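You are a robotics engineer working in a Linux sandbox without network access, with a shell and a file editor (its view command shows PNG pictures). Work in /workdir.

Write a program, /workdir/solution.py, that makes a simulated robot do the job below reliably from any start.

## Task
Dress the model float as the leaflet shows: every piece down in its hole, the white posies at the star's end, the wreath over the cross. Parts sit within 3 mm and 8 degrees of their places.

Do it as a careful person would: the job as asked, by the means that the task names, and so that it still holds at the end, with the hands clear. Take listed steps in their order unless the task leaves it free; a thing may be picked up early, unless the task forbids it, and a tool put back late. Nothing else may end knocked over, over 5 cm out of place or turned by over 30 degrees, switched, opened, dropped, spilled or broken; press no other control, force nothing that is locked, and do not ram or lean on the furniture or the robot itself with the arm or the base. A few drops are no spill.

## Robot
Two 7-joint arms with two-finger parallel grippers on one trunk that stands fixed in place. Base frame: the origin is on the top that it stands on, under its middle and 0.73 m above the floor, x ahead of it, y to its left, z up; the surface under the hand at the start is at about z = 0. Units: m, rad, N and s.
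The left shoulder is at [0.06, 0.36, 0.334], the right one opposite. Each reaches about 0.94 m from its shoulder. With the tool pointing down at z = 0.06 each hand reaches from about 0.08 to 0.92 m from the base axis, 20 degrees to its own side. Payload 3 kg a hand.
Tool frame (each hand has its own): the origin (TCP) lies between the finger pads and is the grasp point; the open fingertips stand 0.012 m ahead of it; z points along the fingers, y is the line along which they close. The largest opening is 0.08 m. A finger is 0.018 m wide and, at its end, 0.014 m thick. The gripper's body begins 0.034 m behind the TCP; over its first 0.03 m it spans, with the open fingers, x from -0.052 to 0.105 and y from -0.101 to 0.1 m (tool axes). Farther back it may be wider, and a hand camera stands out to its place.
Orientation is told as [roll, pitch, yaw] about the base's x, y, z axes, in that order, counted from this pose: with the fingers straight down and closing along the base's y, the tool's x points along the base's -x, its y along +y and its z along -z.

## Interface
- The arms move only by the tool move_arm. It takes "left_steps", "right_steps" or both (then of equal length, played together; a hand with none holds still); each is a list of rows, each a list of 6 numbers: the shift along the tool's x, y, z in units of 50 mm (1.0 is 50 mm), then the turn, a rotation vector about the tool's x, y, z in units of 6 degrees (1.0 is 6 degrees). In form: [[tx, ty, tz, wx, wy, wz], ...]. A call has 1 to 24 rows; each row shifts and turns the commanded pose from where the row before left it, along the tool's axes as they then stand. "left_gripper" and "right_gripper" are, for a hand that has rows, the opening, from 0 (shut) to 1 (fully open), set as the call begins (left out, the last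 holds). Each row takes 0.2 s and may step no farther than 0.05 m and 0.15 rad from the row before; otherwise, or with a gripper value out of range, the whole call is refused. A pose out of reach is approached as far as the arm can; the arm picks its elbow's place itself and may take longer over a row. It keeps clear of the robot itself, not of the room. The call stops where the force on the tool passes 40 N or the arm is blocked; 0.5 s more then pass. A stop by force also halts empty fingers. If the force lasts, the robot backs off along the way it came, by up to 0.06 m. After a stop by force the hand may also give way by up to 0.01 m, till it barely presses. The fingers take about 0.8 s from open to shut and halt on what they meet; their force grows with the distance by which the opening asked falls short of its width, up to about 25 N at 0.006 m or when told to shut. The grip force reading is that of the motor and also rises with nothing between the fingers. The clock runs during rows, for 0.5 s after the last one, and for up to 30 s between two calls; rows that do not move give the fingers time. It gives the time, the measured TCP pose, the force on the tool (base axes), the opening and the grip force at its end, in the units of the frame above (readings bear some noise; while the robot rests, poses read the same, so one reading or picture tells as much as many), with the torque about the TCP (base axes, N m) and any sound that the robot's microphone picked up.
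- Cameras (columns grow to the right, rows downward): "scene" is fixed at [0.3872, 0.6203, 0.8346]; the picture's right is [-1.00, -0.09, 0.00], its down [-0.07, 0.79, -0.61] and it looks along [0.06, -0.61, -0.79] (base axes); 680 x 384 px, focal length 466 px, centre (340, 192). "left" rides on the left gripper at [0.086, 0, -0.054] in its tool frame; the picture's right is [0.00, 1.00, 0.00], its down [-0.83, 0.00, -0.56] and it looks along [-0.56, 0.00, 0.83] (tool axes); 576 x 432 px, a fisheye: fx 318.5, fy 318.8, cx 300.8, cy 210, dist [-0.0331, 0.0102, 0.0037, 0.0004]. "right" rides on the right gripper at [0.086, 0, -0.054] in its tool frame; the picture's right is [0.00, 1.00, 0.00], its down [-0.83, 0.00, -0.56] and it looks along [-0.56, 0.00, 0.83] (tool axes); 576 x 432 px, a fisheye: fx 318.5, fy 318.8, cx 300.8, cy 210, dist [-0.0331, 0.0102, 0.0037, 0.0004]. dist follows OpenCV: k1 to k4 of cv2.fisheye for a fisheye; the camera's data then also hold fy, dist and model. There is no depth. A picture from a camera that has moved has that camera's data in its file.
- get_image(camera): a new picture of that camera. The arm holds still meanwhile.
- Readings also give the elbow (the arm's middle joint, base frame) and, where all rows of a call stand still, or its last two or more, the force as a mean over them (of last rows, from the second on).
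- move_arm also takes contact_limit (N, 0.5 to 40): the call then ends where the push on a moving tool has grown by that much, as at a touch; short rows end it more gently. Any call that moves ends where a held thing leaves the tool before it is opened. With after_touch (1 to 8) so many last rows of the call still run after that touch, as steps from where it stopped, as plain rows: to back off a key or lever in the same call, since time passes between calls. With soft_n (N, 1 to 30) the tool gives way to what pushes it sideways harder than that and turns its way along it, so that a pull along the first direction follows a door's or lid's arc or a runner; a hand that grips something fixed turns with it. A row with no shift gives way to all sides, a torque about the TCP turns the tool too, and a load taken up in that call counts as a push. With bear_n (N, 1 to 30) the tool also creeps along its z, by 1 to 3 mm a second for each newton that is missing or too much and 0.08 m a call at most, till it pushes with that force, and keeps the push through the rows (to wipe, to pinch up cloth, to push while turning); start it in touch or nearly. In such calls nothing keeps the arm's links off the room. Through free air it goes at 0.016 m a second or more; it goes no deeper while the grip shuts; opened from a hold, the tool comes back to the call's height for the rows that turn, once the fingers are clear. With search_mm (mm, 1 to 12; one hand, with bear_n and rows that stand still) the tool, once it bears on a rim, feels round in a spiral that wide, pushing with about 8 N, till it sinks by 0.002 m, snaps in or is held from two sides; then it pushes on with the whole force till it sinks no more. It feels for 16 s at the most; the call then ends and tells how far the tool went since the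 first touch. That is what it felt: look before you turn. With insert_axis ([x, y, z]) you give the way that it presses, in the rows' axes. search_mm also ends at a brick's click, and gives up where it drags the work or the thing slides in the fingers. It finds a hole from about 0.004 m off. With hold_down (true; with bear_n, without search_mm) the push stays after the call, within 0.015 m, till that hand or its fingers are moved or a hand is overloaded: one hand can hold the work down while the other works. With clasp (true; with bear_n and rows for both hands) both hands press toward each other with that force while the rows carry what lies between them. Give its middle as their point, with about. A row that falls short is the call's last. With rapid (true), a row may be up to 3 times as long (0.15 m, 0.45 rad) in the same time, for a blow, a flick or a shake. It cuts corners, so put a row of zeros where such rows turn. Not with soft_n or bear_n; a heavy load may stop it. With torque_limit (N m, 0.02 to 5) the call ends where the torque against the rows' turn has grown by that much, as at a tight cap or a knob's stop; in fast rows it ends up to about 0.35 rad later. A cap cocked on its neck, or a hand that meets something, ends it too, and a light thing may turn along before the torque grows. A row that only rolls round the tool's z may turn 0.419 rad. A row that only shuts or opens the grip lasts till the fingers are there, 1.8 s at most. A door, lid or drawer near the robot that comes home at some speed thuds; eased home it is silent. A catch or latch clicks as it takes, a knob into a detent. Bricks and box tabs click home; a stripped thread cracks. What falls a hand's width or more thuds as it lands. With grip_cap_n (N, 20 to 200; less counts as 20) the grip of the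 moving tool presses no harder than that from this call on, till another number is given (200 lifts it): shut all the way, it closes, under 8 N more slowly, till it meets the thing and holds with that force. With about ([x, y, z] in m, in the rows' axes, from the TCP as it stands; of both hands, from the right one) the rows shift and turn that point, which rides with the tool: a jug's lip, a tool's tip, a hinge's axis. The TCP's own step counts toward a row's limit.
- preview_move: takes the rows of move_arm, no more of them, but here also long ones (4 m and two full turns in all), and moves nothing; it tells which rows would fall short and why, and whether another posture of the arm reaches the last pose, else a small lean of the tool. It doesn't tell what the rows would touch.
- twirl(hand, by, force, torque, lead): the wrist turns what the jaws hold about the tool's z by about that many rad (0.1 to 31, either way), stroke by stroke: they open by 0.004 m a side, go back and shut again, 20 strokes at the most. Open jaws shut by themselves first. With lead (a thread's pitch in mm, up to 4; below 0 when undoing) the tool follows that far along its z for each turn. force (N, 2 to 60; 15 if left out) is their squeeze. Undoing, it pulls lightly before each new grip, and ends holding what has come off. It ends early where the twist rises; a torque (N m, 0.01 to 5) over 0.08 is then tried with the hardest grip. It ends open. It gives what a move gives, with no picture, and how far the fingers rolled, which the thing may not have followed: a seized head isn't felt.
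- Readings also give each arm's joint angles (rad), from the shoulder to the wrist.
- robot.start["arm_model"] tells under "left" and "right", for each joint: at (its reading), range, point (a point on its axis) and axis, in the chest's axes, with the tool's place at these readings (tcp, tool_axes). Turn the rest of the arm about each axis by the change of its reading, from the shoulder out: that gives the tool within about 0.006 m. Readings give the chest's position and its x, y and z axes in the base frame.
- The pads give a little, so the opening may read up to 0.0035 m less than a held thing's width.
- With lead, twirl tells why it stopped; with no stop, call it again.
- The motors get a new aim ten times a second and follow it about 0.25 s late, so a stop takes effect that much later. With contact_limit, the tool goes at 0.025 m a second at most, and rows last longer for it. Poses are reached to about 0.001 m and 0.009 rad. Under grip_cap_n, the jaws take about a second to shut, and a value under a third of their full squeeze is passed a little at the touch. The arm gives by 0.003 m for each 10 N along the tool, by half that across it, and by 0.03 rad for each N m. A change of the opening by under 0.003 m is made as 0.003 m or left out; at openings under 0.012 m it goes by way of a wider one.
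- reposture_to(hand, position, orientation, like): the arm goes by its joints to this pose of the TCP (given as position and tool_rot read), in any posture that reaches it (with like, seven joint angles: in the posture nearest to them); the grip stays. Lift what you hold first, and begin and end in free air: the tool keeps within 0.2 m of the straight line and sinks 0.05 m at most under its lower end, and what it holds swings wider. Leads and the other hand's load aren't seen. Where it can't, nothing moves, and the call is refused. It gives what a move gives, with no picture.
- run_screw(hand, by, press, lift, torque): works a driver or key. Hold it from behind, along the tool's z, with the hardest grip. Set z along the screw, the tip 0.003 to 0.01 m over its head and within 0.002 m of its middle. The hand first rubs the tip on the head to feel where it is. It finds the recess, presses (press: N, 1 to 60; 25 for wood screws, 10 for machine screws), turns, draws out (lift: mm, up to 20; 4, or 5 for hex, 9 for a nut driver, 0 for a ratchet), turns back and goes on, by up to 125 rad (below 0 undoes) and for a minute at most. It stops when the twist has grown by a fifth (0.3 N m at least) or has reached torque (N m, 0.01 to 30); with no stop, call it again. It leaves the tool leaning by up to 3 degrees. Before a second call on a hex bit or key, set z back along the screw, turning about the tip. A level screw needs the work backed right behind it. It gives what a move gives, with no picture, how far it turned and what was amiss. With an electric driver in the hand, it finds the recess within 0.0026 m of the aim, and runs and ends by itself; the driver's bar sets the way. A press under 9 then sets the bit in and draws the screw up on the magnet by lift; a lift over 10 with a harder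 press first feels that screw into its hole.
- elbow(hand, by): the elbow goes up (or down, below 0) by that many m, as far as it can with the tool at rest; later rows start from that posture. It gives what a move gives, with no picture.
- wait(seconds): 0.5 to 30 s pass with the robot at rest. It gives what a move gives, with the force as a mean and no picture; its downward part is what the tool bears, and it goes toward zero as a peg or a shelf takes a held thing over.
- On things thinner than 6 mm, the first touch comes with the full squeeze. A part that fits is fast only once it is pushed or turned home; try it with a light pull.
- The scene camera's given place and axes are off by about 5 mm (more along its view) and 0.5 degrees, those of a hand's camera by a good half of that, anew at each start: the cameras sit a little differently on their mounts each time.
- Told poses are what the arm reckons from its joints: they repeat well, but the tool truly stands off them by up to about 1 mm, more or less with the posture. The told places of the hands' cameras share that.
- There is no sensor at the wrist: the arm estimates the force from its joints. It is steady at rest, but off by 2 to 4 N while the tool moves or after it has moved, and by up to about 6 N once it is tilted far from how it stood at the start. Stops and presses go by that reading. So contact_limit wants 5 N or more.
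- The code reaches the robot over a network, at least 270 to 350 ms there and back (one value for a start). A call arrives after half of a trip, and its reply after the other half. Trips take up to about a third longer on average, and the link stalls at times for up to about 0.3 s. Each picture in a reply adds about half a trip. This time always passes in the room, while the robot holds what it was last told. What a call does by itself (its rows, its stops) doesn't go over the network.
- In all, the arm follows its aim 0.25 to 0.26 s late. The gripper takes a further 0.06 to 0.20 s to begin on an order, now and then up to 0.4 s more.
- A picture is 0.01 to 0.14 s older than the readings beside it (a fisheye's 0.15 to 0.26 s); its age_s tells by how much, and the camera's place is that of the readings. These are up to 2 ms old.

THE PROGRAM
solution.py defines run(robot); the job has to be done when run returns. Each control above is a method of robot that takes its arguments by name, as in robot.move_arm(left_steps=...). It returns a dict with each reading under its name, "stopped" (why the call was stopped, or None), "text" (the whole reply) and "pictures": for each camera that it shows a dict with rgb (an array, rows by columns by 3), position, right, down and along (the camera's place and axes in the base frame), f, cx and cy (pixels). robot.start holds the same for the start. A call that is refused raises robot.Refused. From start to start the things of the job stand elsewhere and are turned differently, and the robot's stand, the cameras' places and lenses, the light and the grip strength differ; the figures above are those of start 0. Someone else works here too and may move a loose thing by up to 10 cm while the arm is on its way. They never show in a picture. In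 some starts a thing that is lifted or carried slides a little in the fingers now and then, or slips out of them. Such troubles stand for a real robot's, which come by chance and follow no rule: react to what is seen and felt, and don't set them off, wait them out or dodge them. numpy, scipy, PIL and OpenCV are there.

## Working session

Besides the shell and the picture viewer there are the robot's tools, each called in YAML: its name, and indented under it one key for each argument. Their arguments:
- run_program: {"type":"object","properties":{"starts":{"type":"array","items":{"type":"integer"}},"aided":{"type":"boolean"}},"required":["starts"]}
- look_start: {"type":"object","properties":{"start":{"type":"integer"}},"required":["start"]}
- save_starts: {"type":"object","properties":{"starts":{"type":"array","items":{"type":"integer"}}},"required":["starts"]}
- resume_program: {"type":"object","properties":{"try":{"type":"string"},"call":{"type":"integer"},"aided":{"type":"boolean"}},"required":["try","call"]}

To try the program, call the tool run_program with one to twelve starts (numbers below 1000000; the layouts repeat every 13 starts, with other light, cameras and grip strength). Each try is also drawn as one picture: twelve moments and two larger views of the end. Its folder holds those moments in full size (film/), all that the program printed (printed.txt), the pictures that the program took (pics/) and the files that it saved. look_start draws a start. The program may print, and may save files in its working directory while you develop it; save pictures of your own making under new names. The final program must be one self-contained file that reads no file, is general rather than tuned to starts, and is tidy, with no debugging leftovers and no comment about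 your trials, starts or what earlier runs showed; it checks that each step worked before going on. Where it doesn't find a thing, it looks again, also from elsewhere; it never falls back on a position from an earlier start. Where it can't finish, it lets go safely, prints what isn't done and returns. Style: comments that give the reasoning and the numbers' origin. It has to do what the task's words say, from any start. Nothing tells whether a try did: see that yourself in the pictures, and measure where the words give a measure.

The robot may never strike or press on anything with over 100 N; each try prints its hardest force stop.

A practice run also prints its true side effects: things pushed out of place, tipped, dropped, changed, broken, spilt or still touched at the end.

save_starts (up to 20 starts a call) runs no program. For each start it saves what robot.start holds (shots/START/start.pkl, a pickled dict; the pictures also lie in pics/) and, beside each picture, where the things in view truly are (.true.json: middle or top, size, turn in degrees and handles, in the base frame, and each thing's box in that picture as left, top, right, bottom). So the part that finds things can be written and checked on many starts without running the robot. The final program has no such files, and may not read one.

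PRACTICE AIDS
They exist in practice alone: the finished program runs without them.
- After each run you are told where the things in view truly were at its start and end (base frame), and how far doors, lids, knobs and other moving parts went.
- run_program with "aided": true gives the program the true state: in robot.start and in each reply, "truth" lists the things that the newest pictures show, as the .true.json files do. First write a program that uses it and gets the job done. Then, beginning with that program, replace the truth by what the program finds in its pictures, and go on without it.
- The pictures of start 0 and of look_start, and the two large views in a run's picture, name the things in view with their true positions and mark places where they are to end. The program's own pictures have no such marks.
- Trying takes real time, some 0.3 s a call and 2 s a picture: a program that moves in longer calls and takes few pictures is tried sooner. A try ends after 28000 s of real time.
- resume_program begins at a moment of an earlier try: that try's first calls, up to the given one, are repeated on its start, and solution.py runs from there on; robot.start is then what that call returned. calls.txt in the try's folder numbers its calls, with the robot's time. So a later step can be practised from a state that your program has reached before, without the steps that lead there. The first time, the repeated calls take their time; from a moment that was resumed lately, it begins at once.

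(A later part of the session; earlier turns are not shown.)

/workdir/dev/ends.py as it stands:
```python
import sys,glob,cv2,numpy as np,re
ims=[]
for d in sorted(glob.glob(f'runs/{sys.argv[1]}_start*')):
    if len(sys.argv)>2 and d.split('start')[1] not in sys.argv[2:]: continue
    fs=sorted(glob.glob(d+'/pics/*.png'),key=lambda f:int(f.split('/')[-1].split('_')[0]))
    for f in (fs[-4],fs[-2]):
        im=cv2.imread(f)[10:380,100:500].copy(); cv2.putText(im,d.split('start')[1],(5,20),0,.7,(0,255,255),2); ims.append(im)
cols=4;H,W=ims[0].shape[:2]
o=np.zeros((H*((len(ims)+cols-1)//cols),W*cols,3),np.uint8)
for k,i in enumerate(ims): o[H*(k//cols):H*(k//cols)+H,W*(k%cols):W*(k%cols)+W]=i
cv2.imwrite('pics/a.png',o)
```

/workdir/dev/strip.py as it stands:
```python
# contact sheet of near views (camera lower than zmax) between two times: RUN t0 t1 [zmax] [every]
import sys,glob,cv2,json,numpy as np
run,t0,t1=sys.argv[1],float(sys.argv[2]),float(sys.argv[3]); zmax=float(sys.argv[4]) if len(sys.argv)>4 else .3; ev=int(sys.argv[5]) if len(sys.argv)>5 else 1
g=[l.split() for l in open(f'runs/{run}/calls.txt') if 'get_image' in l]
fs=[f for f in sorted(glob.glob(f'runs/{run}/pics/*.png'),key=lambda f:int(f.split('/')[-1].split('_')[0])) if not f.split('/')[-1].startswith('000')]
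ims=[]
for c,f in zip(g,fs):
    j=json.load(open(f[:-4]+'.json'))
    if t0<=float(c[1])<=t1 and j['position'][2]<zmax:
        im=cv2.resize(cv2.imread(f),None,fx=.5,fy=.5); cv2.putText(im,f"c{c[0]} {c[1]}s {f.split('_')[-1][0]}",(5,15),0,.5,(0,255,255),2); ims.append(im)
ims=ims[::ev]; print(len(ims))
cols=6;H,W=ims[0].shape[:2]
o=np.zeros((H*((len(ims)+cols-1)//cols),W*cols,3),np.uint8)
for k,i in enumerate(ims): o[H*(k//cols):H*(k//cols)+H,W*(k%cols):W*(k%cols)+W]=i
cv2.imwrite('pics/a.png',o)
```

run_program:
  starts: [33809,35112,36411,37706,39005,40308,41602,42910,44201,45500,48104,49407]

```text
start 33809: the program ran to its end; ended at 1251 s after 798 calls; force stops 0; side effects: none; picture: runs/040_start33809/film.png
truly, at the start (base frame, m): model float middle [0.417, -0.004, 0.054], turned -28.0 degrees; white posy middle [0.717, -0.156, 0.044], turned 135.0 degrees; pink posy middle [0.673, -0.112, 0.044], turned 135.0 degrees; brass knocker middle [0.629, -0.068, 0.029], turned 135.0 degrees; gilt candlestick middle [0.654, -0.305, 0.026], turned -41.0 degrees; gilt candlestick middle [0.73, -0.252, 0.011], turned 48.0 degrees; little taper middle [0.581, -0.116, 0.037], turned 135.0 degrees; little lantern middle [0.621, -0.252, 0.054], turned 135.0 degrees; little lantern middle [0.577, -0.208, 0.054], turned 135.0 degrees; little taper middle [0.533, -0.164, 0.037], turned 135.0 degrees; wooden cross middle [0.529, -0.256, 0.076], turned 135.0 degrees; yellow wreath middle [0.356, 0.205, 0.027], turned 135.0 degrees; pink posy middle [0.313, 0.249, 0.044], turned 135.0 degrees; white posy middle [0.269, 0.293, 0.044], turned 135.0 degrees; little taper middle [0.308, 0.157, 0.037], turned 135.0 degrees; gilt candlestick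 middle [0.264, 0.201, 0.034], turned 135.0 degrees
truly, at the end (base frame, m): model float middle [0.417, -0.004, 0.054], turned -28.0 degrees; white posy middle [0.323, -0.007, 0.104], turned 167.0 degrees; pink posy middle [0.367, 0.075, 0.104], turned 168.0 degrees; brass knocker middle [0.358, -0.116, 0.089], turned 152.0 degrees; gilt candlestick middle [0.353, -0.052, 0.122], turned 4.0 degrees; gilt candlestick middle [0.422, 0.075, 0.122], turned -139.0 degrees; little taper middle [0.354, -0.052, 0.166], turned 147.0 degrees; little lantern middle [0.285, -0.077, 0.114], turned 171.0 degrees; little lantern middle [0.431, -0.155, 0.114], turned 151.0 degrees; little taper middle [0.481, 0.043, 0.166], turned 145.0 degrees; wooden cross middle [0.418, -0.005, 0.185], turned 153.0 degrees; yellow wreath middle [0.418, -0.004, 0.228], turned 113.0 degrees; pink posy middle [0.513, -0.003, 0.104], turned 102.0 degrees; white posy middle [0.469, -0.084, 0.104], turned 80.0 degrees; little taper middle [0.422, 0.075, 0.166], turned 133.0 degrees; gilt candlestick middle [0.414, -0.083, 0.122], turned 101.0 degrees
Setback: the candlestick isn't where the right hand should hold it.
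The float is dressed.

start 35112: the program ran to its end; ended at 1818 s after 1092 calls; force stops 0; side effects: none; picture: runs/040_start35112/film.png
truly, at the start (base frame, m): model float middle [0.455, 0.01, 0.054], turned -41.0 degrees; white posy middle [0.66, -0.297, 0.013], turned 84.0 degrees; pink posy middle [0.651, -0.383, 0.013], turned 110.0 degrees; brass knocker middle [0.743, -0.083, 0.009], turned 6.0 degrees; gilt candlestick middle [0.669, -0.211, 0.034], turned 133.0 degrees; gilt candlestick middle [0.732, -0.248, 0.026], turned 132.0 degrees; little taper middle [0.585, -0.12, 0.037], turned 133.0 degrees; little lantern middle [0.619, -0.257, 0.054], turned 133.0 degrees; little lantern middle [0.577, -0.212, 0.054], turned 133.0 degrees; little taper middle [0.535, -0.166, 0.037], turned 133.0 degrees; wooden cross middle [0.527, -0.258, 0.076], turned 133.0 degrees; yellow wreath middle [0.356, 0.205, 0.027], turned 135.0 degrees; pink posy middle [0.313, 0.249, 0.044], turned 135.0 degrees; white posy middle [0.351, 0.313, 0.013], turned -79.0 degrees; little taper middle [0.308, 0.157, 0.037], turned 135.0 degrees; gilt candlestick middle [0.057, 0.185, 0.011], turned -149.0 degrees
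truly, at the end (base frame, m): model float middle [0.455, 0.01, 0.054], turned -41.0 degrees; white posy middle [0.488, -0.079, 0.104], turned -138.0 degrees; pink posy middle [0.548, -0.009, 0.104], turned -36.0 degrees; brass knocker middle [0.372, -0.086, 0.089], turned -41.0 degrees; gilt candlestick middle [0.434, -0.067, 0.122], turned 162.0 degrees; gilt candlestick middle [0.382, -0.022, 0.122], turned 158.0 degrees; little taper middle [0.383, -0.022, 0.166], turned 153.0 degrees; little lantern middle [0.475, 0.16, 0.114], turned 173.0 degrees; little lantern middle [0.309, -0.032, 0.114], turned 166.0 degrees; little taper middle [0.434, -0.067, 0.166], turned 144.0 degrees; wooden cross middle [0.455, 0.01, 0.185], turned 140.0 degrees; yellow wreath middle [0.456, 0.01, 0.228], turned 114.0 degrees; pink posy middle [0.422, 0.099, 0.104], turned 118.0 degrees; white posy middle [0.362, 0.029, 0.104], turned 153.0 degrees; little taper middle [0.527, 0.042, 0.166], turned 107.0 degrees; gilt candlestick middle [0.528, 0.043, 0.122], turned -38.0 degrees
Setback: the fingers didn't close on the knocker as they should.
The float is dressed.

start 36411: the program ran to its end; ended at 1149 s after 727 calls; force stops 0; side effects: none; picture: runs/040_start36411/film.png
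truly, at the start (base frame, m): model float middle [0.413, -0.017, 0.054], turned 124.0 degrees; white posy middle [0.715, -0.149, 0.044], turned 136.0 degrees; pink posy middle [0.67, -0.106, 0.044], turned 136.0 degrees; brass knocker middle [0.709, -0.036, 0.009], turned 112.0 degrees; gilt candlestick middle [0.65, -0.311, 0.026], turned 138.0 degrees; gilt candlestick middle [0.609, -0.355, 0.026], turned -13.0 degrees; little taper middle [0.578, -0.113, 0.037], turned 136.0 degrees; little lantern middle [0.621, -0.247, 0.054], turned 136.0 degrees; little lantern middle [0.576, -0.205, 0.054], turned 136.0 degrees; little taper middle [0.531, -0.162, 0.037], turned 136.0 degrees; wooden cross middle [0.529, -0.254, 0.076], turned 136.0 degrees; yellow wreath middle [0.347, 0.176, 0.027], turned 134.0 degrees; pink posy middle [0.341, 0.324, 0.013], turned -11.0 degrees; white posy middle [0.26, 0.265, 0.044], turned 134.0 degrees; little taper middle [0.298, 0.129, 0.037], turned 134.0 degrees; gilt candlestick middle [0.255, 0.173, 0.034], turned 134.0 degrees
truly, at the end (base frame, m): model float middle [0.413, -0.017, 0.054], turned 124.0 degrees; white posy middle [0.498, -0.06, 0.104], turned 150.0 degrees; pink posy middle [0.422, -0.112, 0.104], turned 152.0 degrees; brass knocker middle [0.518, 0.055, 0.089], turned -56.0 degrees; gilt candlestick middle [0.454, 0.052, 0.122], turned 165.0 degrees; gilt candlestick middle [0.493, -0.005, 0.122], turned 13.0 degrees; little taper middle [0.493, -0.005, 0.166], turned 137.0 degrees; little lantern middle [0.566, -0.014, 0.114], turned 145.0 degrees; little lantern middle [0.471, 0.122, 0.114], turned 173.0 degrees; little taper middle [0.374, -0.086, 0.166], turned 142.0 degrees; wooden cross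 middle [0.413, -0.017, 0.185], turned 124.0 degrees; yellow wreath middle [0.413, -0.017, 0.228], turned 131.0 degrees; pink posy middle [0.329, 0.026, 0.104], turned 108.0 degrees; white posy middle [0.405, 0.077, 0.104], turned 112.0 degrees; little taper middle [0.335, -0.031, 0.166], turned 104.0 degrees; gilt candlestick middle [0.374, -0.086, 0.122], turned 85.0 degrees
The float is dressed.

start 37706: the program ran to its end; ended at 1237 s after 792 calls; force stops 0; side effects: none; picture: runs/040_start37706/film.png
truly, at the start (base frame, m): model float middle [0.429, 0.018, 0.054], turned 138.0 degrees; white posy middle [0.717, -0.156, 0.044], turned 135.0 degrees; pink posy middle [0.704, -0.24, 0.013], turned -17.0 degrees; brass knocker middle [0.575, -0.025, 0.009], turned 28.0 degrees; gilt candlestick middle [0.647, -0.329, 0.026], turned 178.0 degrees; gilt candlestick middle [0.625, -0.16, 0.034], turned 135.0 degrees; little taper middle [0.581, -0.116, 0.037], turned 135.0 degrees; little lantern middle [0.621, -0.252, 0.054], turned 135.0 degrees; little lantern middle [0.577, -0.208, 0.054], turned 135.0 degrees; little taper middle [0.533, -0.164, 0.037], turned 135.0 degrees; wooden cross middle [0.529, -0.256, 0.076], turned 135.0 degrees; yellow wreath middle [0.353, 0.212, 0.027], turned 137.0 degrees; pink posy middle [0.364, 0.316, 0.013], turned -36.0 degrees; white posy middle [0.3, 0.072, 0.027], turned 147.0 degrees; little taper middle [0.307, 0.162, 0.037], turned 137.0 degrees; gilt candlestick middle [0.261, 0.204, 0.034], turned 137.0 degrees
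truly, at the end (base frame, m): model float middle [0.429, 0.018, 0.054], turned 138.0 degrees; white posy middle [0.521, -0.004, 0.104], turned 148.0 degrees; pink posy middle [0.336, 0.039, 0.104], turned 164.0 degrees; brass knocker middle [0.513, 0.113, 0.089], turned 138.0 degrees; gilt candlestick middle [0.502, 0.049, 0.122], turned -132.0 degrees; gilt candlestick middle [0.452, 0.094, 0.122], turned 170.0 degrees; little taper middle [0.502, 0.049, 0.166], turned 147.0 degrees; little lantern middle [0.576, 0.057, 0.114], turned 168.0 degrees; little lantern middle [0.452, 0.168, 0.114], turned 163.0 degrees; little taper middle [0.452, 0.094, 0.166], turned 151.0 degrees; wooden cross middle [0.429, 0.017, 0.185], turned 138.0 degrees; yellow wreath middle [0.43, 0.018, 0.228], turned 130.0 degrees; pink posy middle [0.46, -0.072, 0.104], turned 72.0 degrees; white posy middle [0.398, 0.107, 0.104], turned 82.0 degrees; little taper middle [0.356, -0.013, 0.166], turned 113.0 degrees; gilt candlestick middle [0.406, -0.058, 0.122], turned 106.0 degrees
The float is dressed.

start 39005: the program ran to its end; ended at 1282 s after 807 calls; force stops 0; side effects: none; picture: runs/040_start39005/film.png
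truly, at the start (base frame, m): model float middle [0.384, -0.036, 0.054], turned 130.0 degrees; white posy middle [0.658, -0.312, 0.013], turned 96.0 degrees; pink posy middle [0.787, -0.203, 0.013], turned -69.0 degrees; brass knocker middle [0.548, -0.065, 0.009], turned -148.0 degrees; gilt candlestick middle [0.669, -0.204, 0.034], turned 135.0 degrees; gilt candlestick middle [0.579, -0.38, 0.026], turned -125.0 degrees; little taper middle [0.581, -0.116, 0.037], turned 135.0 degrees; little lantern middle [0.621, -0.252, 0.054], turned 135.0 degrees; little lantern middle [0.577, -0.208, 0.054], turned 135.0 degrees; little taper middle [0.533, -0.164, 0.037], turned 135.0 degrees; wooden cross middle [0.529, -0.256, 0.076], turned 135.0 degrees; yellow wreath middle [0.354, 0.201, 0.027], turned 136.0 degrees; pink posy middle [0.309, 0.244, 0.044], turned 136.0 degrees; white posy middle [0.265, 0.287, 0.044], turned 136.0 degrees; little taper middle [0.307, 0.152, 0.037], turned 136.0 degrees; gilt candlestick middle [0.262, 0.195, 0.034], turned 136.0 degrees
truly, at the end (base frame, m): model float middle [0.384, -0.036, 0.054], turned 130.0 degrees; white posy middle [0.366, 0.056, 0.104], turned -16.0 degrees; pink posy middle [0.295, -0.003, 0.104], turned -116.0 degrees; brass knocker middle [0.48, 0.046, 0.089], turned -49.0 degrees; gilt candlestick middle [0.417, 0.035, 0.122], turned 167.0 degrees; gilt candlestick middle [0.46, -0.016, 0.122], turned -94.0 degrees; little taper middle [0.46, -0.016, 0.166], turned 146.0 degrees; little lantern middle [0.535, -0.018, 0.114], turned 169.0 degrees; little lantern middle [0.427, 0.108, 0.114], turned 176.0 degrees; little taper middle [0.35, -0.109, 0.166], turned 101.0 degrees; wooden cross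 middle [0.383, -0.037, 0.185], turned 130.0 degrees; yellow wreath middle [0.384, -0.035, 0.228], turned -9.0 degrees; pink posy middle [0.403, -0.13, 0.104], turned 93.0 degrees; white posy middle [0.473, -0.069, 0.104], turned 90.0 degrees; little taper middle [0.307, -0.056, 0.166], turned 116.0 degrees; gilt candlestick middle [0.351, -0.109, 0.122], turned 88.0 degrees
Setback: the lantern isn't where the right hand should hold it.
Setback: the wreath isn't where it was.
The float is dressed.

start 40308: the program ran to its end; ended at 2958 s after 1657 calls; force stops 0; side effects: none; picture: runs/040_start40308/film.png
truly, at the start (base frame, m): model float middle [0.422, -0.003, 0.054], turned -50.0 degrees; white posy middle [0.75, -0.22, 0.013], turned 54.0 degrees; pink posy middle [0.654, -0.295, 0.019], turned 52.0 degrees; brass knocker middle [0.556, -0.053, 0.009], turned 40.0 degrees; gilt candlestick middle [0.73, -0.236, 0.026], turned 95.0 degrees; gilt candlestick middle [0.684, -0.257, 0.026], turned 163.0 degrees; little taper middle [0.581, -0.116, 0.037], turned 135.0 degrees; little lantern middle [0.621, -0.252, 0.054], turned 135.0 degrees; little lantern middle [0.577, -0.208, 0.054], turned 135.0 degrees; little taper middle [0.533, -0.164, 0.037], turned 135.0 degrees; wooden cross middle [0.529, -0.256, 0.076], turned 135.0 degrees; yellow wreath middle [0.356, 0.205, 0.027], turned 135.0 degrees; pink posy middle [0.313, 0.249, 0.044], turned 135.0 degrees; white posy middle [0.269, 0.293, 0.044], turned 135.0 degrees; little taper middle [0.308, 0.157, 0.037], turned 135.0 degrees; gilt candlestick middle [0.264, 0.201, 0.034], turned 135.0 degrees
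truly, at the end (base frame, m): model float middle [0.422, -0.003, 0.054], turned -50.0 degrees; white posy middle [0.439, -0.097, 0.104], turned -77.0 degrees; pink posy middle [0.51, -0.038, 0.104], turned -86.0 degrees; brass knocker middle [0.324, -0.084, 0.089], turned 131.0 degrees; gilt candlestick middle [0.344, -0.023, 0.122], turned 129.0 degrees; gilt candlestick middle [0.388, -0.075, 0.122], turned -168.0 degrees; little taper middle [0.344, -0.023, 0.166], turned 165.0 degrees; little lantern middle [0.271, -0.02, 0.114], turned -177.0 degrees; little lantern middle [0.377, -0.149, 0.114], turned 148.0 degrees; little taper middle [0.388, -0.075, 0.166], turned 148.0 degrees; wooden cross middle [0.421, -0.004, 0.185], turned 130.0 degrees; yellow wreath middle [0.422, -0.004, 0.228], turned 102.0 degrees; pink posy middle [0.404, 0.09, 0.104], turned 125.0 degrees; white posy middle [0.333, 0.031, 0.104], turned 130.0 degrees; little taper middle [0.499, 0.017, 0.166], turned 109.0 degrees; gilt candlestick middle [0.456, 0.069, 0.122], turned 109.0 degrees
Setback: the mound doesn't go into its place.
Setback: the mound doesn't go into its place.
Setback: the mound doesn't go into its place.
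Setback: the mound doesn't go into its place.
Setback: the mound isn't where it was.
Setback: the right arm has no free way.
The float is dressed.

start 41602: the program ran to its end; ended at 1675 s after 1037 calls; force stops 0; side effects: none; picture: runs/040_start41602/film.png
truly, at the start (base frame, m): model float middle [0.399, -0.036, 0.054], turned 150.0 degrees; white posy middle [0.684, -0.294, 0.013], turned 168.0 degrees; pink posy middle [0.657, -0.346, 0.013], turned -99.0 degrees; brass knocker middle [0.69, -0.004, 0.009], turned -42.0 degrees; gilt candlestick middle [0.736, -0.223, 0.026], turned -63.0 degrees; gilt candlestick middle [0.765, -0.188, 0.026], turned -125.0 degrees; little taper middle [0.581, -0.116, 0.037], turned 135.0 degrees; little lantern middle [0.621, -0.252, 0.054], turned 135.0 degrees; little lantern middle [0.577, -0.208, 0.054], turned 135.0 degrees; little taper middle [0.533, -0.164, 0.037], turned 135.0 degrees; wooden cross middle [0.529, -0.256, 0.076], turned 135.0 degrees; yellow wreath middle [0.346, 0.19, 0.027], turned 133.0 degrees; pink posy middle [0.304, 0.235, 0.044], turned 133.0 degrees; white posy middle [0.261, 0.28, 0.044], turned 133.0 degrees; little taper middle [0.296, 0.143, 0.037], turned 133.0 degrees; gilt candlestick middle [0.254, 0.189, 0.034], turned 133.0 degrees
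truly, at the end (base frame, m): model float middle [0.399, -0.036, 0.054], turned 150.0 degrees; white posy middle [0.351, 0.045, 0.104], turned -166.0 degrees; pink posy middle [0.305, -0.033, 0.104], turned -137.0 degrees; brass knocker middle [0.463, 0.074, 0.089], turned -30.0 degrees; gilt candlestick middle [0.465, 0.009, 0.122], turned -27.0 degrees; gilt candlestick middle [0.406, 0.044, 0.122], turned -85.0 degrees; little taper middle [0.466, 0.009, 0.166], turned 155.0 degrees; little lantern middle [0.391, 0.115, 0.114], turned 176.0 degrees; little lantern middle [0.534, 0.032, 0.114], turned 158.0 degrees; little taper middle [0.406, 0.044, 0.166], turned -165.0 degrees; wooden cross middle [0.399, -0.036, 0.185], turned 149.0 degrees; yellow wreath middle [0.399, -0.036, 0.228], turned 107.0 degrees; pink posy middle [0.448, -0.118, 0.104], turned 90.0 degrees; white posy middle [0.494, -0.038, 0.104], turned 83.0 degrees; little taper middle [0.333, -0.08, 0.166], turned 120.0 degrees; gilt candlestick middle [0.392, -0.116, 0.122], turned 74.0 degrees
Setback: the right hand didn't get to its aim: stopped in row 3 (right hand): the held thing left the tool; the commanded pose is now the measured one.
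Setback: the lantern isn't where the right hand should hold it.
Setback: the hands met.
Setback: the board isn't where it was.
Setback: the taper doesn't go into its place.
The float is dressed.

start 42910: the program ran to its end; ended at 1648 s after 1006 calls; force stops 0; side effects: none; picture: runs/040_start42910/film.png
truly, at the start (base frame, m): model float middle [0.433, 0.01, 0.054], turned 143.0 degrees; white posy middle [0.793, -0.169, 0.013], turned 142.0 degrees; pink posy middle [0.677, -0.269, 0.013], turned 130.0 degrees; brass knocker middle [0.754, -0.06, 0.009], turned -61.0 degrees; gilt candlestick middle [0.758, -0.201, 0.026], turned -106.0 degrees; gilt candlestick middle [0.558, -0.388, 0.026], turned 104.0 degrees; little taper middle [0.581, -0.116, 0.037], turned 135.0 degrees; little lantern middle [0.621, -0.252, 0.054], turned 135.0 degrees; little lantern middle [0.462, -0.164, 0.047], turned -122.0 degrees; little taper middle [0.533, -0.164, 0.037], turned 135.0 degrees; wooden cross middle [0.529, -0.256, 0.076], turned 135.0 degrees; yellow wreath middle [0.356, 0.205, 0.027], turned 135.0 degrees; pink posy middle [0.313, 0.249, 0.044], turned 135.0 degrees; white posy middle [0.269, 0.293, 0.044], turned 135.0 degrees; little taper middle [0.308, 0.157, 0.037], turned 135.0 degrees; gilt candlestick middle [0.264, 0.201, 0.034], turned 135.0 degrees
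truly, at the end (base frame, m): model float middle [0.433, 0.01, 0.054], turned 143.0 degrees; white posy middle [0.394, 0.096, 0.104], turned 147.0 degrees; pink posy middle [0.339, 0.023, 0.104], turned -162.0 degrees; brass knocker middle [0.509, 0.112, 0.089], turned -37.0 degrees; gilt candlestick middle [0.449, 0.088, 0.122], turned -68.0 degrees; gilt candlestick middle [0.504, 0.048, 0.122], turned 148.0 degrees; little taper middle [0.504, 0.048, 0.166], turned 129.0 degrees; little lantern middle [0.575, 0.062, 0.114], turned 164.0 degrees; little lantern middle [0.423, -0.141, 0.114], turned 158.0 degrees; little taper middle [0.363, -0.027, 0.166], turned 148.0 degrees; wooden cross middle [0.433, 0.009, 0.185], turned 144.0 degrees; yellow wreath middle [0.433, 0.01, 0.228], turned 126.0 degrees; pink posy middle [0.472, -0.076, 0.104], turned 73.0 degrees; white posy middle [0.526, -0.003, 0.104], turned 94.0 degrees; little taper middle [0.416, -0.068, 0.166], turned 96.0 degrees; gilt candlestick middle [0.417, -0.068, 0.122], turned 93.0 degrees
Setback: the lantern isn't where it was.
Setback: the right hand can't get there from its posture.
The float is dressed.

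start 44201: the program ran to its end; ended at 1337 s after 814 calls; force stops 0; side effects: none; picture: runs/040_start44201/film.png
truly, at the start (base frame, m): model float middle [0.406, -0.005, 0.054], turned 134.0 degrees; white posy middle [0.685, -0.256, 0.013], turned -24.0 degrees; pink posy middle [0.649, -0.331, 0.013], turned -177.0 degrees; brass knocker middle [0.629, -0.068, 0.029], turned 135.0 degrees; gilt candlestick middle [0.572, -0.386, 0.011], turned 26.0 degrees; gilt candlestick middle [0.738, -0.237, 0.026], turned -144.0 degrees; little taper middle [0.581, -0.116, 0.037], turned 135.0 degrees; little lantern middle [0.621, -0.252, 0.054], turned 135.0 degrees; little lantern middle [0.577, -0.208, 0.054], turned 135.0 degrees; little taper middle [0.533, -0.164, 0.037], turned 135.0 degrees; wooden cross middle [0.529, -0.256, 0.076], turned 135.0 degrees; yellow wreath middle [0.356, 0.205, 0.027], turned 135.0 degrees; pink posy middle [0.313, 0.249, 0.044], turned 135.0 degrees; white posy middle [0.269, 0.293, 0.044], turned 135.0 degrees; little taper middle [0.308, 0.157, 0.037], turned 135.0 degrees; little taper middle [0.26, 0.109, 0.037], turned 135.0 degrees
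truly, at the end (base frame, m): model float middle [0.406, -0.005, 0.054], turned 134.0 degrees; white posy middle [0.381, 0.087, 0.104], turned -72.0 degrees; pink posy middle [0.314, 0.023, 0.104], turned -92.0 degrees; brass knocker middle [0.497, 0.084, 0.089], turned 135.0 degrees; gilt candlestick middle [0.378, -0.079, 0.122], turned -163.0 degrees; gilt candlestick middle [0.481, 0.021, 0.122], turned -108.0 degrees; little taper middle [0.434, 0.069, 0.166], turned 156.0 degrees; little lantern middle [0.554, 0.025, 0.114], turned 162.0 degrees; little lantern middle [0.439, 0.143, 0.114], turned 168.0 degrees; little taper middle [0.481, 0.021, 0.166], turned 159.0 degrees; wooden cross middle [0.406, -0.006, 0.185], turned 135.0 degrees; yellow wreath middle [0.405, -0.006, 0.228], turned 128.0 degrees; pink posy middle [0.431, -0.097, 0.104], turned 123.0 degrees; white posy middle [0.497, -0.033, 0.104], turned 88.0 degrees; little taper middle [0.378, -0.08, 0.166], turned 103.0 degrees; gilt candlestick middle [0.434, 0.07, 0.122], turned 19.0 degrees
The float is dressed.

start 45500: the program ran to its end; ended at 1246 s after 837 calls; force stops 0; side effects: none; picture: runs/040_start45500/film.png
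truly, at the start (base frame, m): model float middle [0.446, -0.024, 0.054], turned 136.0 degrees; white posy middle [0.717, -0.156, 0.044], turned 135.0 degrees; pink posy middle [0.661, -0.347, 0.013], turned 97.0 degrees; brass knocker middle [0.629, -0.068, 0.029], turned 135.0 degrees; gilt candlestick middle [0.669, -0.204, 0.034], turned 135.0 degrees; gilt candlestick middle [0.777, -0.211, 0.026], turned 21.0 degrees; little taper middle [0.581, -0.116, 0.037], turned 135.0 degrees; little lantern middle [0.621, -0.252, 0.054], turned 135.0 degrees; little lantern middle [0.577, -0.208, 0.054], turned 135.0 degrees; little taper middle [0.533, -0.164, 0.037], turned 135.0 degrees; wooden cross middle [0.529, -0.256, 0.076], turned 135.0 degrees; yellow wreath middle [0.334, 0.187, 0.027], turned 132.0 degrees; pink posy middle [0.292, 0.233, 0.044], turned 132.0 degrees; white posy middle [0.25, 0.279, 0.044], turned 132.0 degrees; little taper middle [0.283, 0.142, 0.037], turned 132.0 degrees; gilt candlestick middle [0.242, 0.188, 0.034], turned 132.0 degrees
truly, at the end (base frame, m): model float middle [0.446, -0.024, 0.054], turned 136.0 degrees; white posy middle [0.538, -0.049, 0.104], turned 147.0 degrees; pink posy middle [0.355, 0.001, 0.104], turned -1.0 degrees; brass knocker middle [0.535, 0.067, 0.089], turned 136.0 degrees; gilt candlestick middle [0.473, 0.051, 0.122], turned 165.0 degrees; gilt candlestick middle [0.521, 0.004, 0.122], turned 43.0 degrees; little taper middle [0.522, 0.004, 0.166], turned 126.0 degrees; little lantern middle [0.595, 0.009, 0.114], turned 149.0 degrees; little lantern middle [0.475, 0.125, 0.114], turned 165.0 degrees; little taper middle [0.473, 0.051, 0.166], turned 145.0 degrees; wooden cross middle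 [0.446, -0.024, 0.185], turned 135.0 degrees; yellow wreath middle [0.447, -0.024, 0.228], turned 113.0 degrees; pink posy middle [0.474, -0.114, 0.104], turned 89.0 degrees; white posy middle [0.419, 0.067, 0.104], turned 97.0 degrees; little taper middle [0.372, -0.052, 0.166], turned 92.0 degrees; gilt candlestick middle [0.42, -0.1, 0.122], turned 81.0 degrees
Setback: the lantern has slipped out of the fingers.
Setback: the cross has slipped out of the fingers.
The float is dressed.

start 48104: the program ran to its end; ended at 1212 s after 732 calls; force stops 0; side effects: none; picture: runs/040_start48104/film.png
truly, at the start (base frame, m): model float middle [0.434, 0.013, 0.054], turned 140.0 degrees; white posy middle [0.663, -0.297, 0.013], turned -63.0 degrees; pink posy middle [0.601, -0.369, 0.013], turned 38.0 degrees; brass knocker middle [0.629, -0.068, 0.029], turned 135.0 degrees; gilt candlestick middle [0.718, -0.261, 0.026], turned -135.0 degrees; gilt candlestick middle [0.765, -0.197, 0.026], turned 179.0 degrees; little taper middle [0.581, -0.116, 0.037], turned 135.0 degrees; little lantern middle [0.621, -0.252, 0.054], turned 135.0 degrees; little lantern middle [0.456, -0.161, 0.041], turned -101.0 degrees; little taper middle [0.533, -0.164, 0.037], turned 135.0 degrees; wooden cross middle [0.529, -0.256, 0.076], turned 135.0 degrees; yellow wreath middle [0.355, 0.175, 0.027], turned 136.0 degrees; pink posy middle [0.31, 0.218, 0.044], turned 136.0 degrees; white posy middle [0.26, 0.387, 0.013], turned 139.0 degrees; little taper middle [0.308, 0.126, 0.037], turned 136.0 degrees; gilt candlestick middle [0.181, 0.261, 0.026], turned -58.0 degrees
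truly, at the end (base frame, m): model float middle [0.434, 0.013, 0.054], turned 140.0 degrees; white posy middle [0.4, 0.102, 0.104], turned -137.0 degrees; pink posy middle [0.34, 0.032, 0.104], turned -47.0 degrees; brass knocker middle [0.516, 0.11, 0.089], turned 139.0 degrees; gilt candlestick middle [0.506, 0.046, 0.122], turned -96.0 degrees; gilt candlestick middle [0.454, 0.091, 0.122], turned -149.0 degrees; little taper middle [0.506, 0.046, 0.166], turned 154.0 degrees; little lantern middle [0.579, 0.056, 0.114], turned 163.0 degrees; little lantern middle [0.289, -0.029, 0.114], turned -76.0 degrees; little taper middle [0.454, 0.091, 0.166], turned -174.0 degrees; wooden cross middle [0.433, 0.013, 0.185], turned 139.0 degrees; yellow wreath middle [0.434, 0.013, 0.228], turned 149.0 degrees; pink posy middle [0.468, -0.075, 0.104], turned 93.0 degrees; white posy middle [0.527, -0.006, 0.104], turned -96.0 degrees; little taper middle [0.361, -0.019, 0.166], turned 120.0 degrees; gilt candlestick middle [0.361, -0.019, 0.122], turned -68.0 degrees
The float is dressed.

start 49407: the program ran to its end; ended at 1193 s after 741 calls; force stops 0; side effects: none; picture: runs/040_start49407/film.png
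truly, at the start (base frame, m): model float middle [0.42, 0.043, 0.054], turned 132.0 degrees; white posy middle [0.732, -0.217, 0.013], turned 134.0 degrees; pink posy middle [0.666, -0.123, 0.044], turned 138.0 degrees; brass knocker middle [0.62, -0.082, 0.029], turned 138.0 degrees; gilt candlestick middle [0.67, -0.313, 0.026], turned -131.0 degrees; gilt candlestick middle [0.696, -0.248, 0.026], turned 165.0 degrees; little taper middle [0.574, -0.132, 0.037], turned 138.0 degrees; little lantern middle [0.621, -0.266, 0.054], turned 138.0 degrees; little lantern middle [0.575, -0.224, 0.054], turned 138.0 degrees; little taper middle [0.529, -0.183, 0.037], turned 138.0 degrees; wooden cross middle [0.53, -0.275, 0.076], turned 138.0 degrees; yellow wreath middle [0.356, 0.205, 0.027], turned 135.0 degrees; pink posy middle [0.313, 0.249, 0.044], turned 135.0 degrees; white posy middle [0.269, 0.293, 0.044], turned 135.0 degrees; little taper middle [0.308, 0.157, 0.037], turned 135.0 degrees; gilt candlestick middle [0.264, 0.201, 0.034], turned 135.0 degrees
truly, at the end (base frame, m): model float middle [0.42, 0.043, 0.054], turned 132.0 degrees; white posy middle [0.399, 0.135, 0.104], turned 71.0 degrees; pink posy middle [0.441, -0.05, 0.104], turned 142.0 degrees; brass knocker middle [0.515, 0.127, 0.089], turned 132.0 degrees; gilt candlestick middle [0.451, 0.116, 0.122], turned -78.0 degrees; gilt candlestick middle [0.496, 0.066, 0.122], turned -164.0 degrees; little taper middle [0.496, 0.066, 0.166], turned 150.0 degrees; little lantern middle [0.57, 0.065, 0.114], turned 168.0 degrees; little lantern middle [0.459, 0.189, 0.114], turned 166.0 degrees; little taper middle [0.451, 0.116, 0.166], turned 154.0 degrees; wooden cross middle [0.419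, 0.043, 0.185], turned 131.0 degrees; yellow wreath middle [0.419, 0.043, 0.228], turned 120.0 degrees; pink posy middle [0.33, 0.074, 0.104], turned 129.0 degrees; white posy middle [0.509, 0.011, 0.104], turned 89.0 degrees; little taper middle [0.343, 0.019, 0.166], turned 138.0 degrees; gilt candlestick middle [0.388, -0.031, 0.122], turned 108.0 degrees
The float is dressed.
```

```bash
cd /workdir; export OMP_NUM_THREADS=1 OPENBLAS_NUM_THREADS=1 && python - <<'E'
s=open('dev/meas038.py').read()
a=s.index("D='''")+5; b=s.index("'''",a)
D='''33809 417 -4 -28|w 323 -7|p 367 75|k 358 -116 152|c 353 -52|c 422 75|t 354 -52|l 285 -77|l 431 -155|t 481 43|x 418 -5 153|r 418 -4|p 513 -3|w 469 -84|t 422 75|c 414 -83
35112 455 10 -41|w 488 -79|p 548 -9|k 372 -86 -41|c 434 -67|c 382 -22|t 383 -22|l 475 160|l 309 -32|t 434 -67|x 455 10 140|r 456 10|p 422 99|w 362 29|t 527 42|c 528 43
36411 413 -17 124|w 498 -60|p 422 -112|k 518 55 -56|c 454 52|c 493 -5|t 493 -5|l 566 -14|l 471 122|t 374 -86|x 413 -17 124|r 413 -17|p 329 26|w 405 77|t 335 -31|c 374 -86
37706 429 18 138|w 521 -4|p 336 39|k 513 113 138|c 502 49|c 452 94|t 502 49|l 576 57|l 452 168|t 452 94|x 429 17 138|r 430 18|p 460 -72|w 398 107|t 356 -13|c 406 -58
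39005 384 -36 130|w 366 56|p 295 -3|k 480 46 -49|c 417 35|c 460 -16|t 460 -16|l 535 -18|l 427 108|t 350 -109|x 383 -37 130|r 384 -35|p 403 -130|w 473 -69|t 307 -56|c 351 -109
40308 422 -3 -50|w 439 -97|p 510 -38|k 324 -84 131|c 344 -23|c 388 -75|t 344 -23|l 271 -20|l 377 -149|t 388 -75|x 421 -4 130|r 422 -4|p 404 90|w 333 31|t 499 17|c 456 69
41602 399 -36 150|w 351 45|p 305 -33|k 463 74 -30|c 465 9|c 406 44|t 466 9|l 391 115|l 534 32|t 406 44|x 399 -36 149|r 399 -36|p 448 -118|w 494 -38|t 333 -80|c 392 -116
42910 433 10 143|w 394 96|p 339 23|k 509 112 -37|c 449 88|c 504 48|t 504 48|l 575 62|l 423 -141|t 363 -27|x 433 9 144|r 433 10|p 472 -76|w 526 -3|t 416 -68|c 417 -68
44201 406 -5 134|w 381 87|p 314 23|k 497 84 135|c 378 -79|c 481 21|t 434 69|l 554 25|l 439 143|t 481 21|x 406 -6 135|r 405 -6|p 431 -97|w 497 -33|t 378 -80|c 434 70
45500 446 -24 136|w 538 -49|p 355 1|k 535 67 136|c 473 51|c 521 4|t 522 4|l 595 9|l 475 125|t 473 51|x 446 -24 135|r 447 -24|p 474 -114|w 419 67|t 372 -52|c 420 -100
48104 434 13 140|w 400 102|p 340 32|k 516 110 139|c 506 46|c 454 91|t 506 46|l 579 56|l 289 -29|t 454 91|x 433 13 139|r 434 13|p 468 -75|w 527 -6|t 361 -19|c 361 -19
49407 420 43 132|w 399 135|p 441 -50|k 515 127 132|c 451 116|c 496 66|t 496 66|l 570 65|l 459 189|t 451 116|x 419 43 131|r 419 43|p 330 74|w 509 11|t 343 19|c 388 -31'''
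open('dev/meas040.py','w').write(s[:a]+D+s[b:])
E
python -m dev.meas040; python dev/ends.py 040; python -c "
import cv2;i=cv2.imread('pics/a.png');cv2.imwrite('pics/b.png',cv2.resize(i,None,fx=.8,fy=.8,interpolation=cv2.INTER_AREA))"; python dev/strip.py 040_start40308 180 1950 0.235
```

```text
33809 worst 1.8 mm (pink posy) turn 1.0
35112 worst 1.0 mm (wreath) turn 1.0
36411 worst 2.0 mm (taper) turn 0.0
37706 worst 1.2 mm (knocker) turn 0.0
39005 worst 1.5 mm (lantern) turn 1.0
40308 worst 1.4 mm (cross) turn 1.0
41602 worst 1.6 mm (pink posy) turn 1.0
42910 worst 1.1 mm (taper) turn 1.0
44201 worst 1.8 mm (lantern) turn 1.0
45500 worst 1.5 mm (taper) turn 1.0
48104 worst 1.9 mm (lantern) turn 1.0
49407 worst 1.4 mm (candlestick) turn 1.0
91
```

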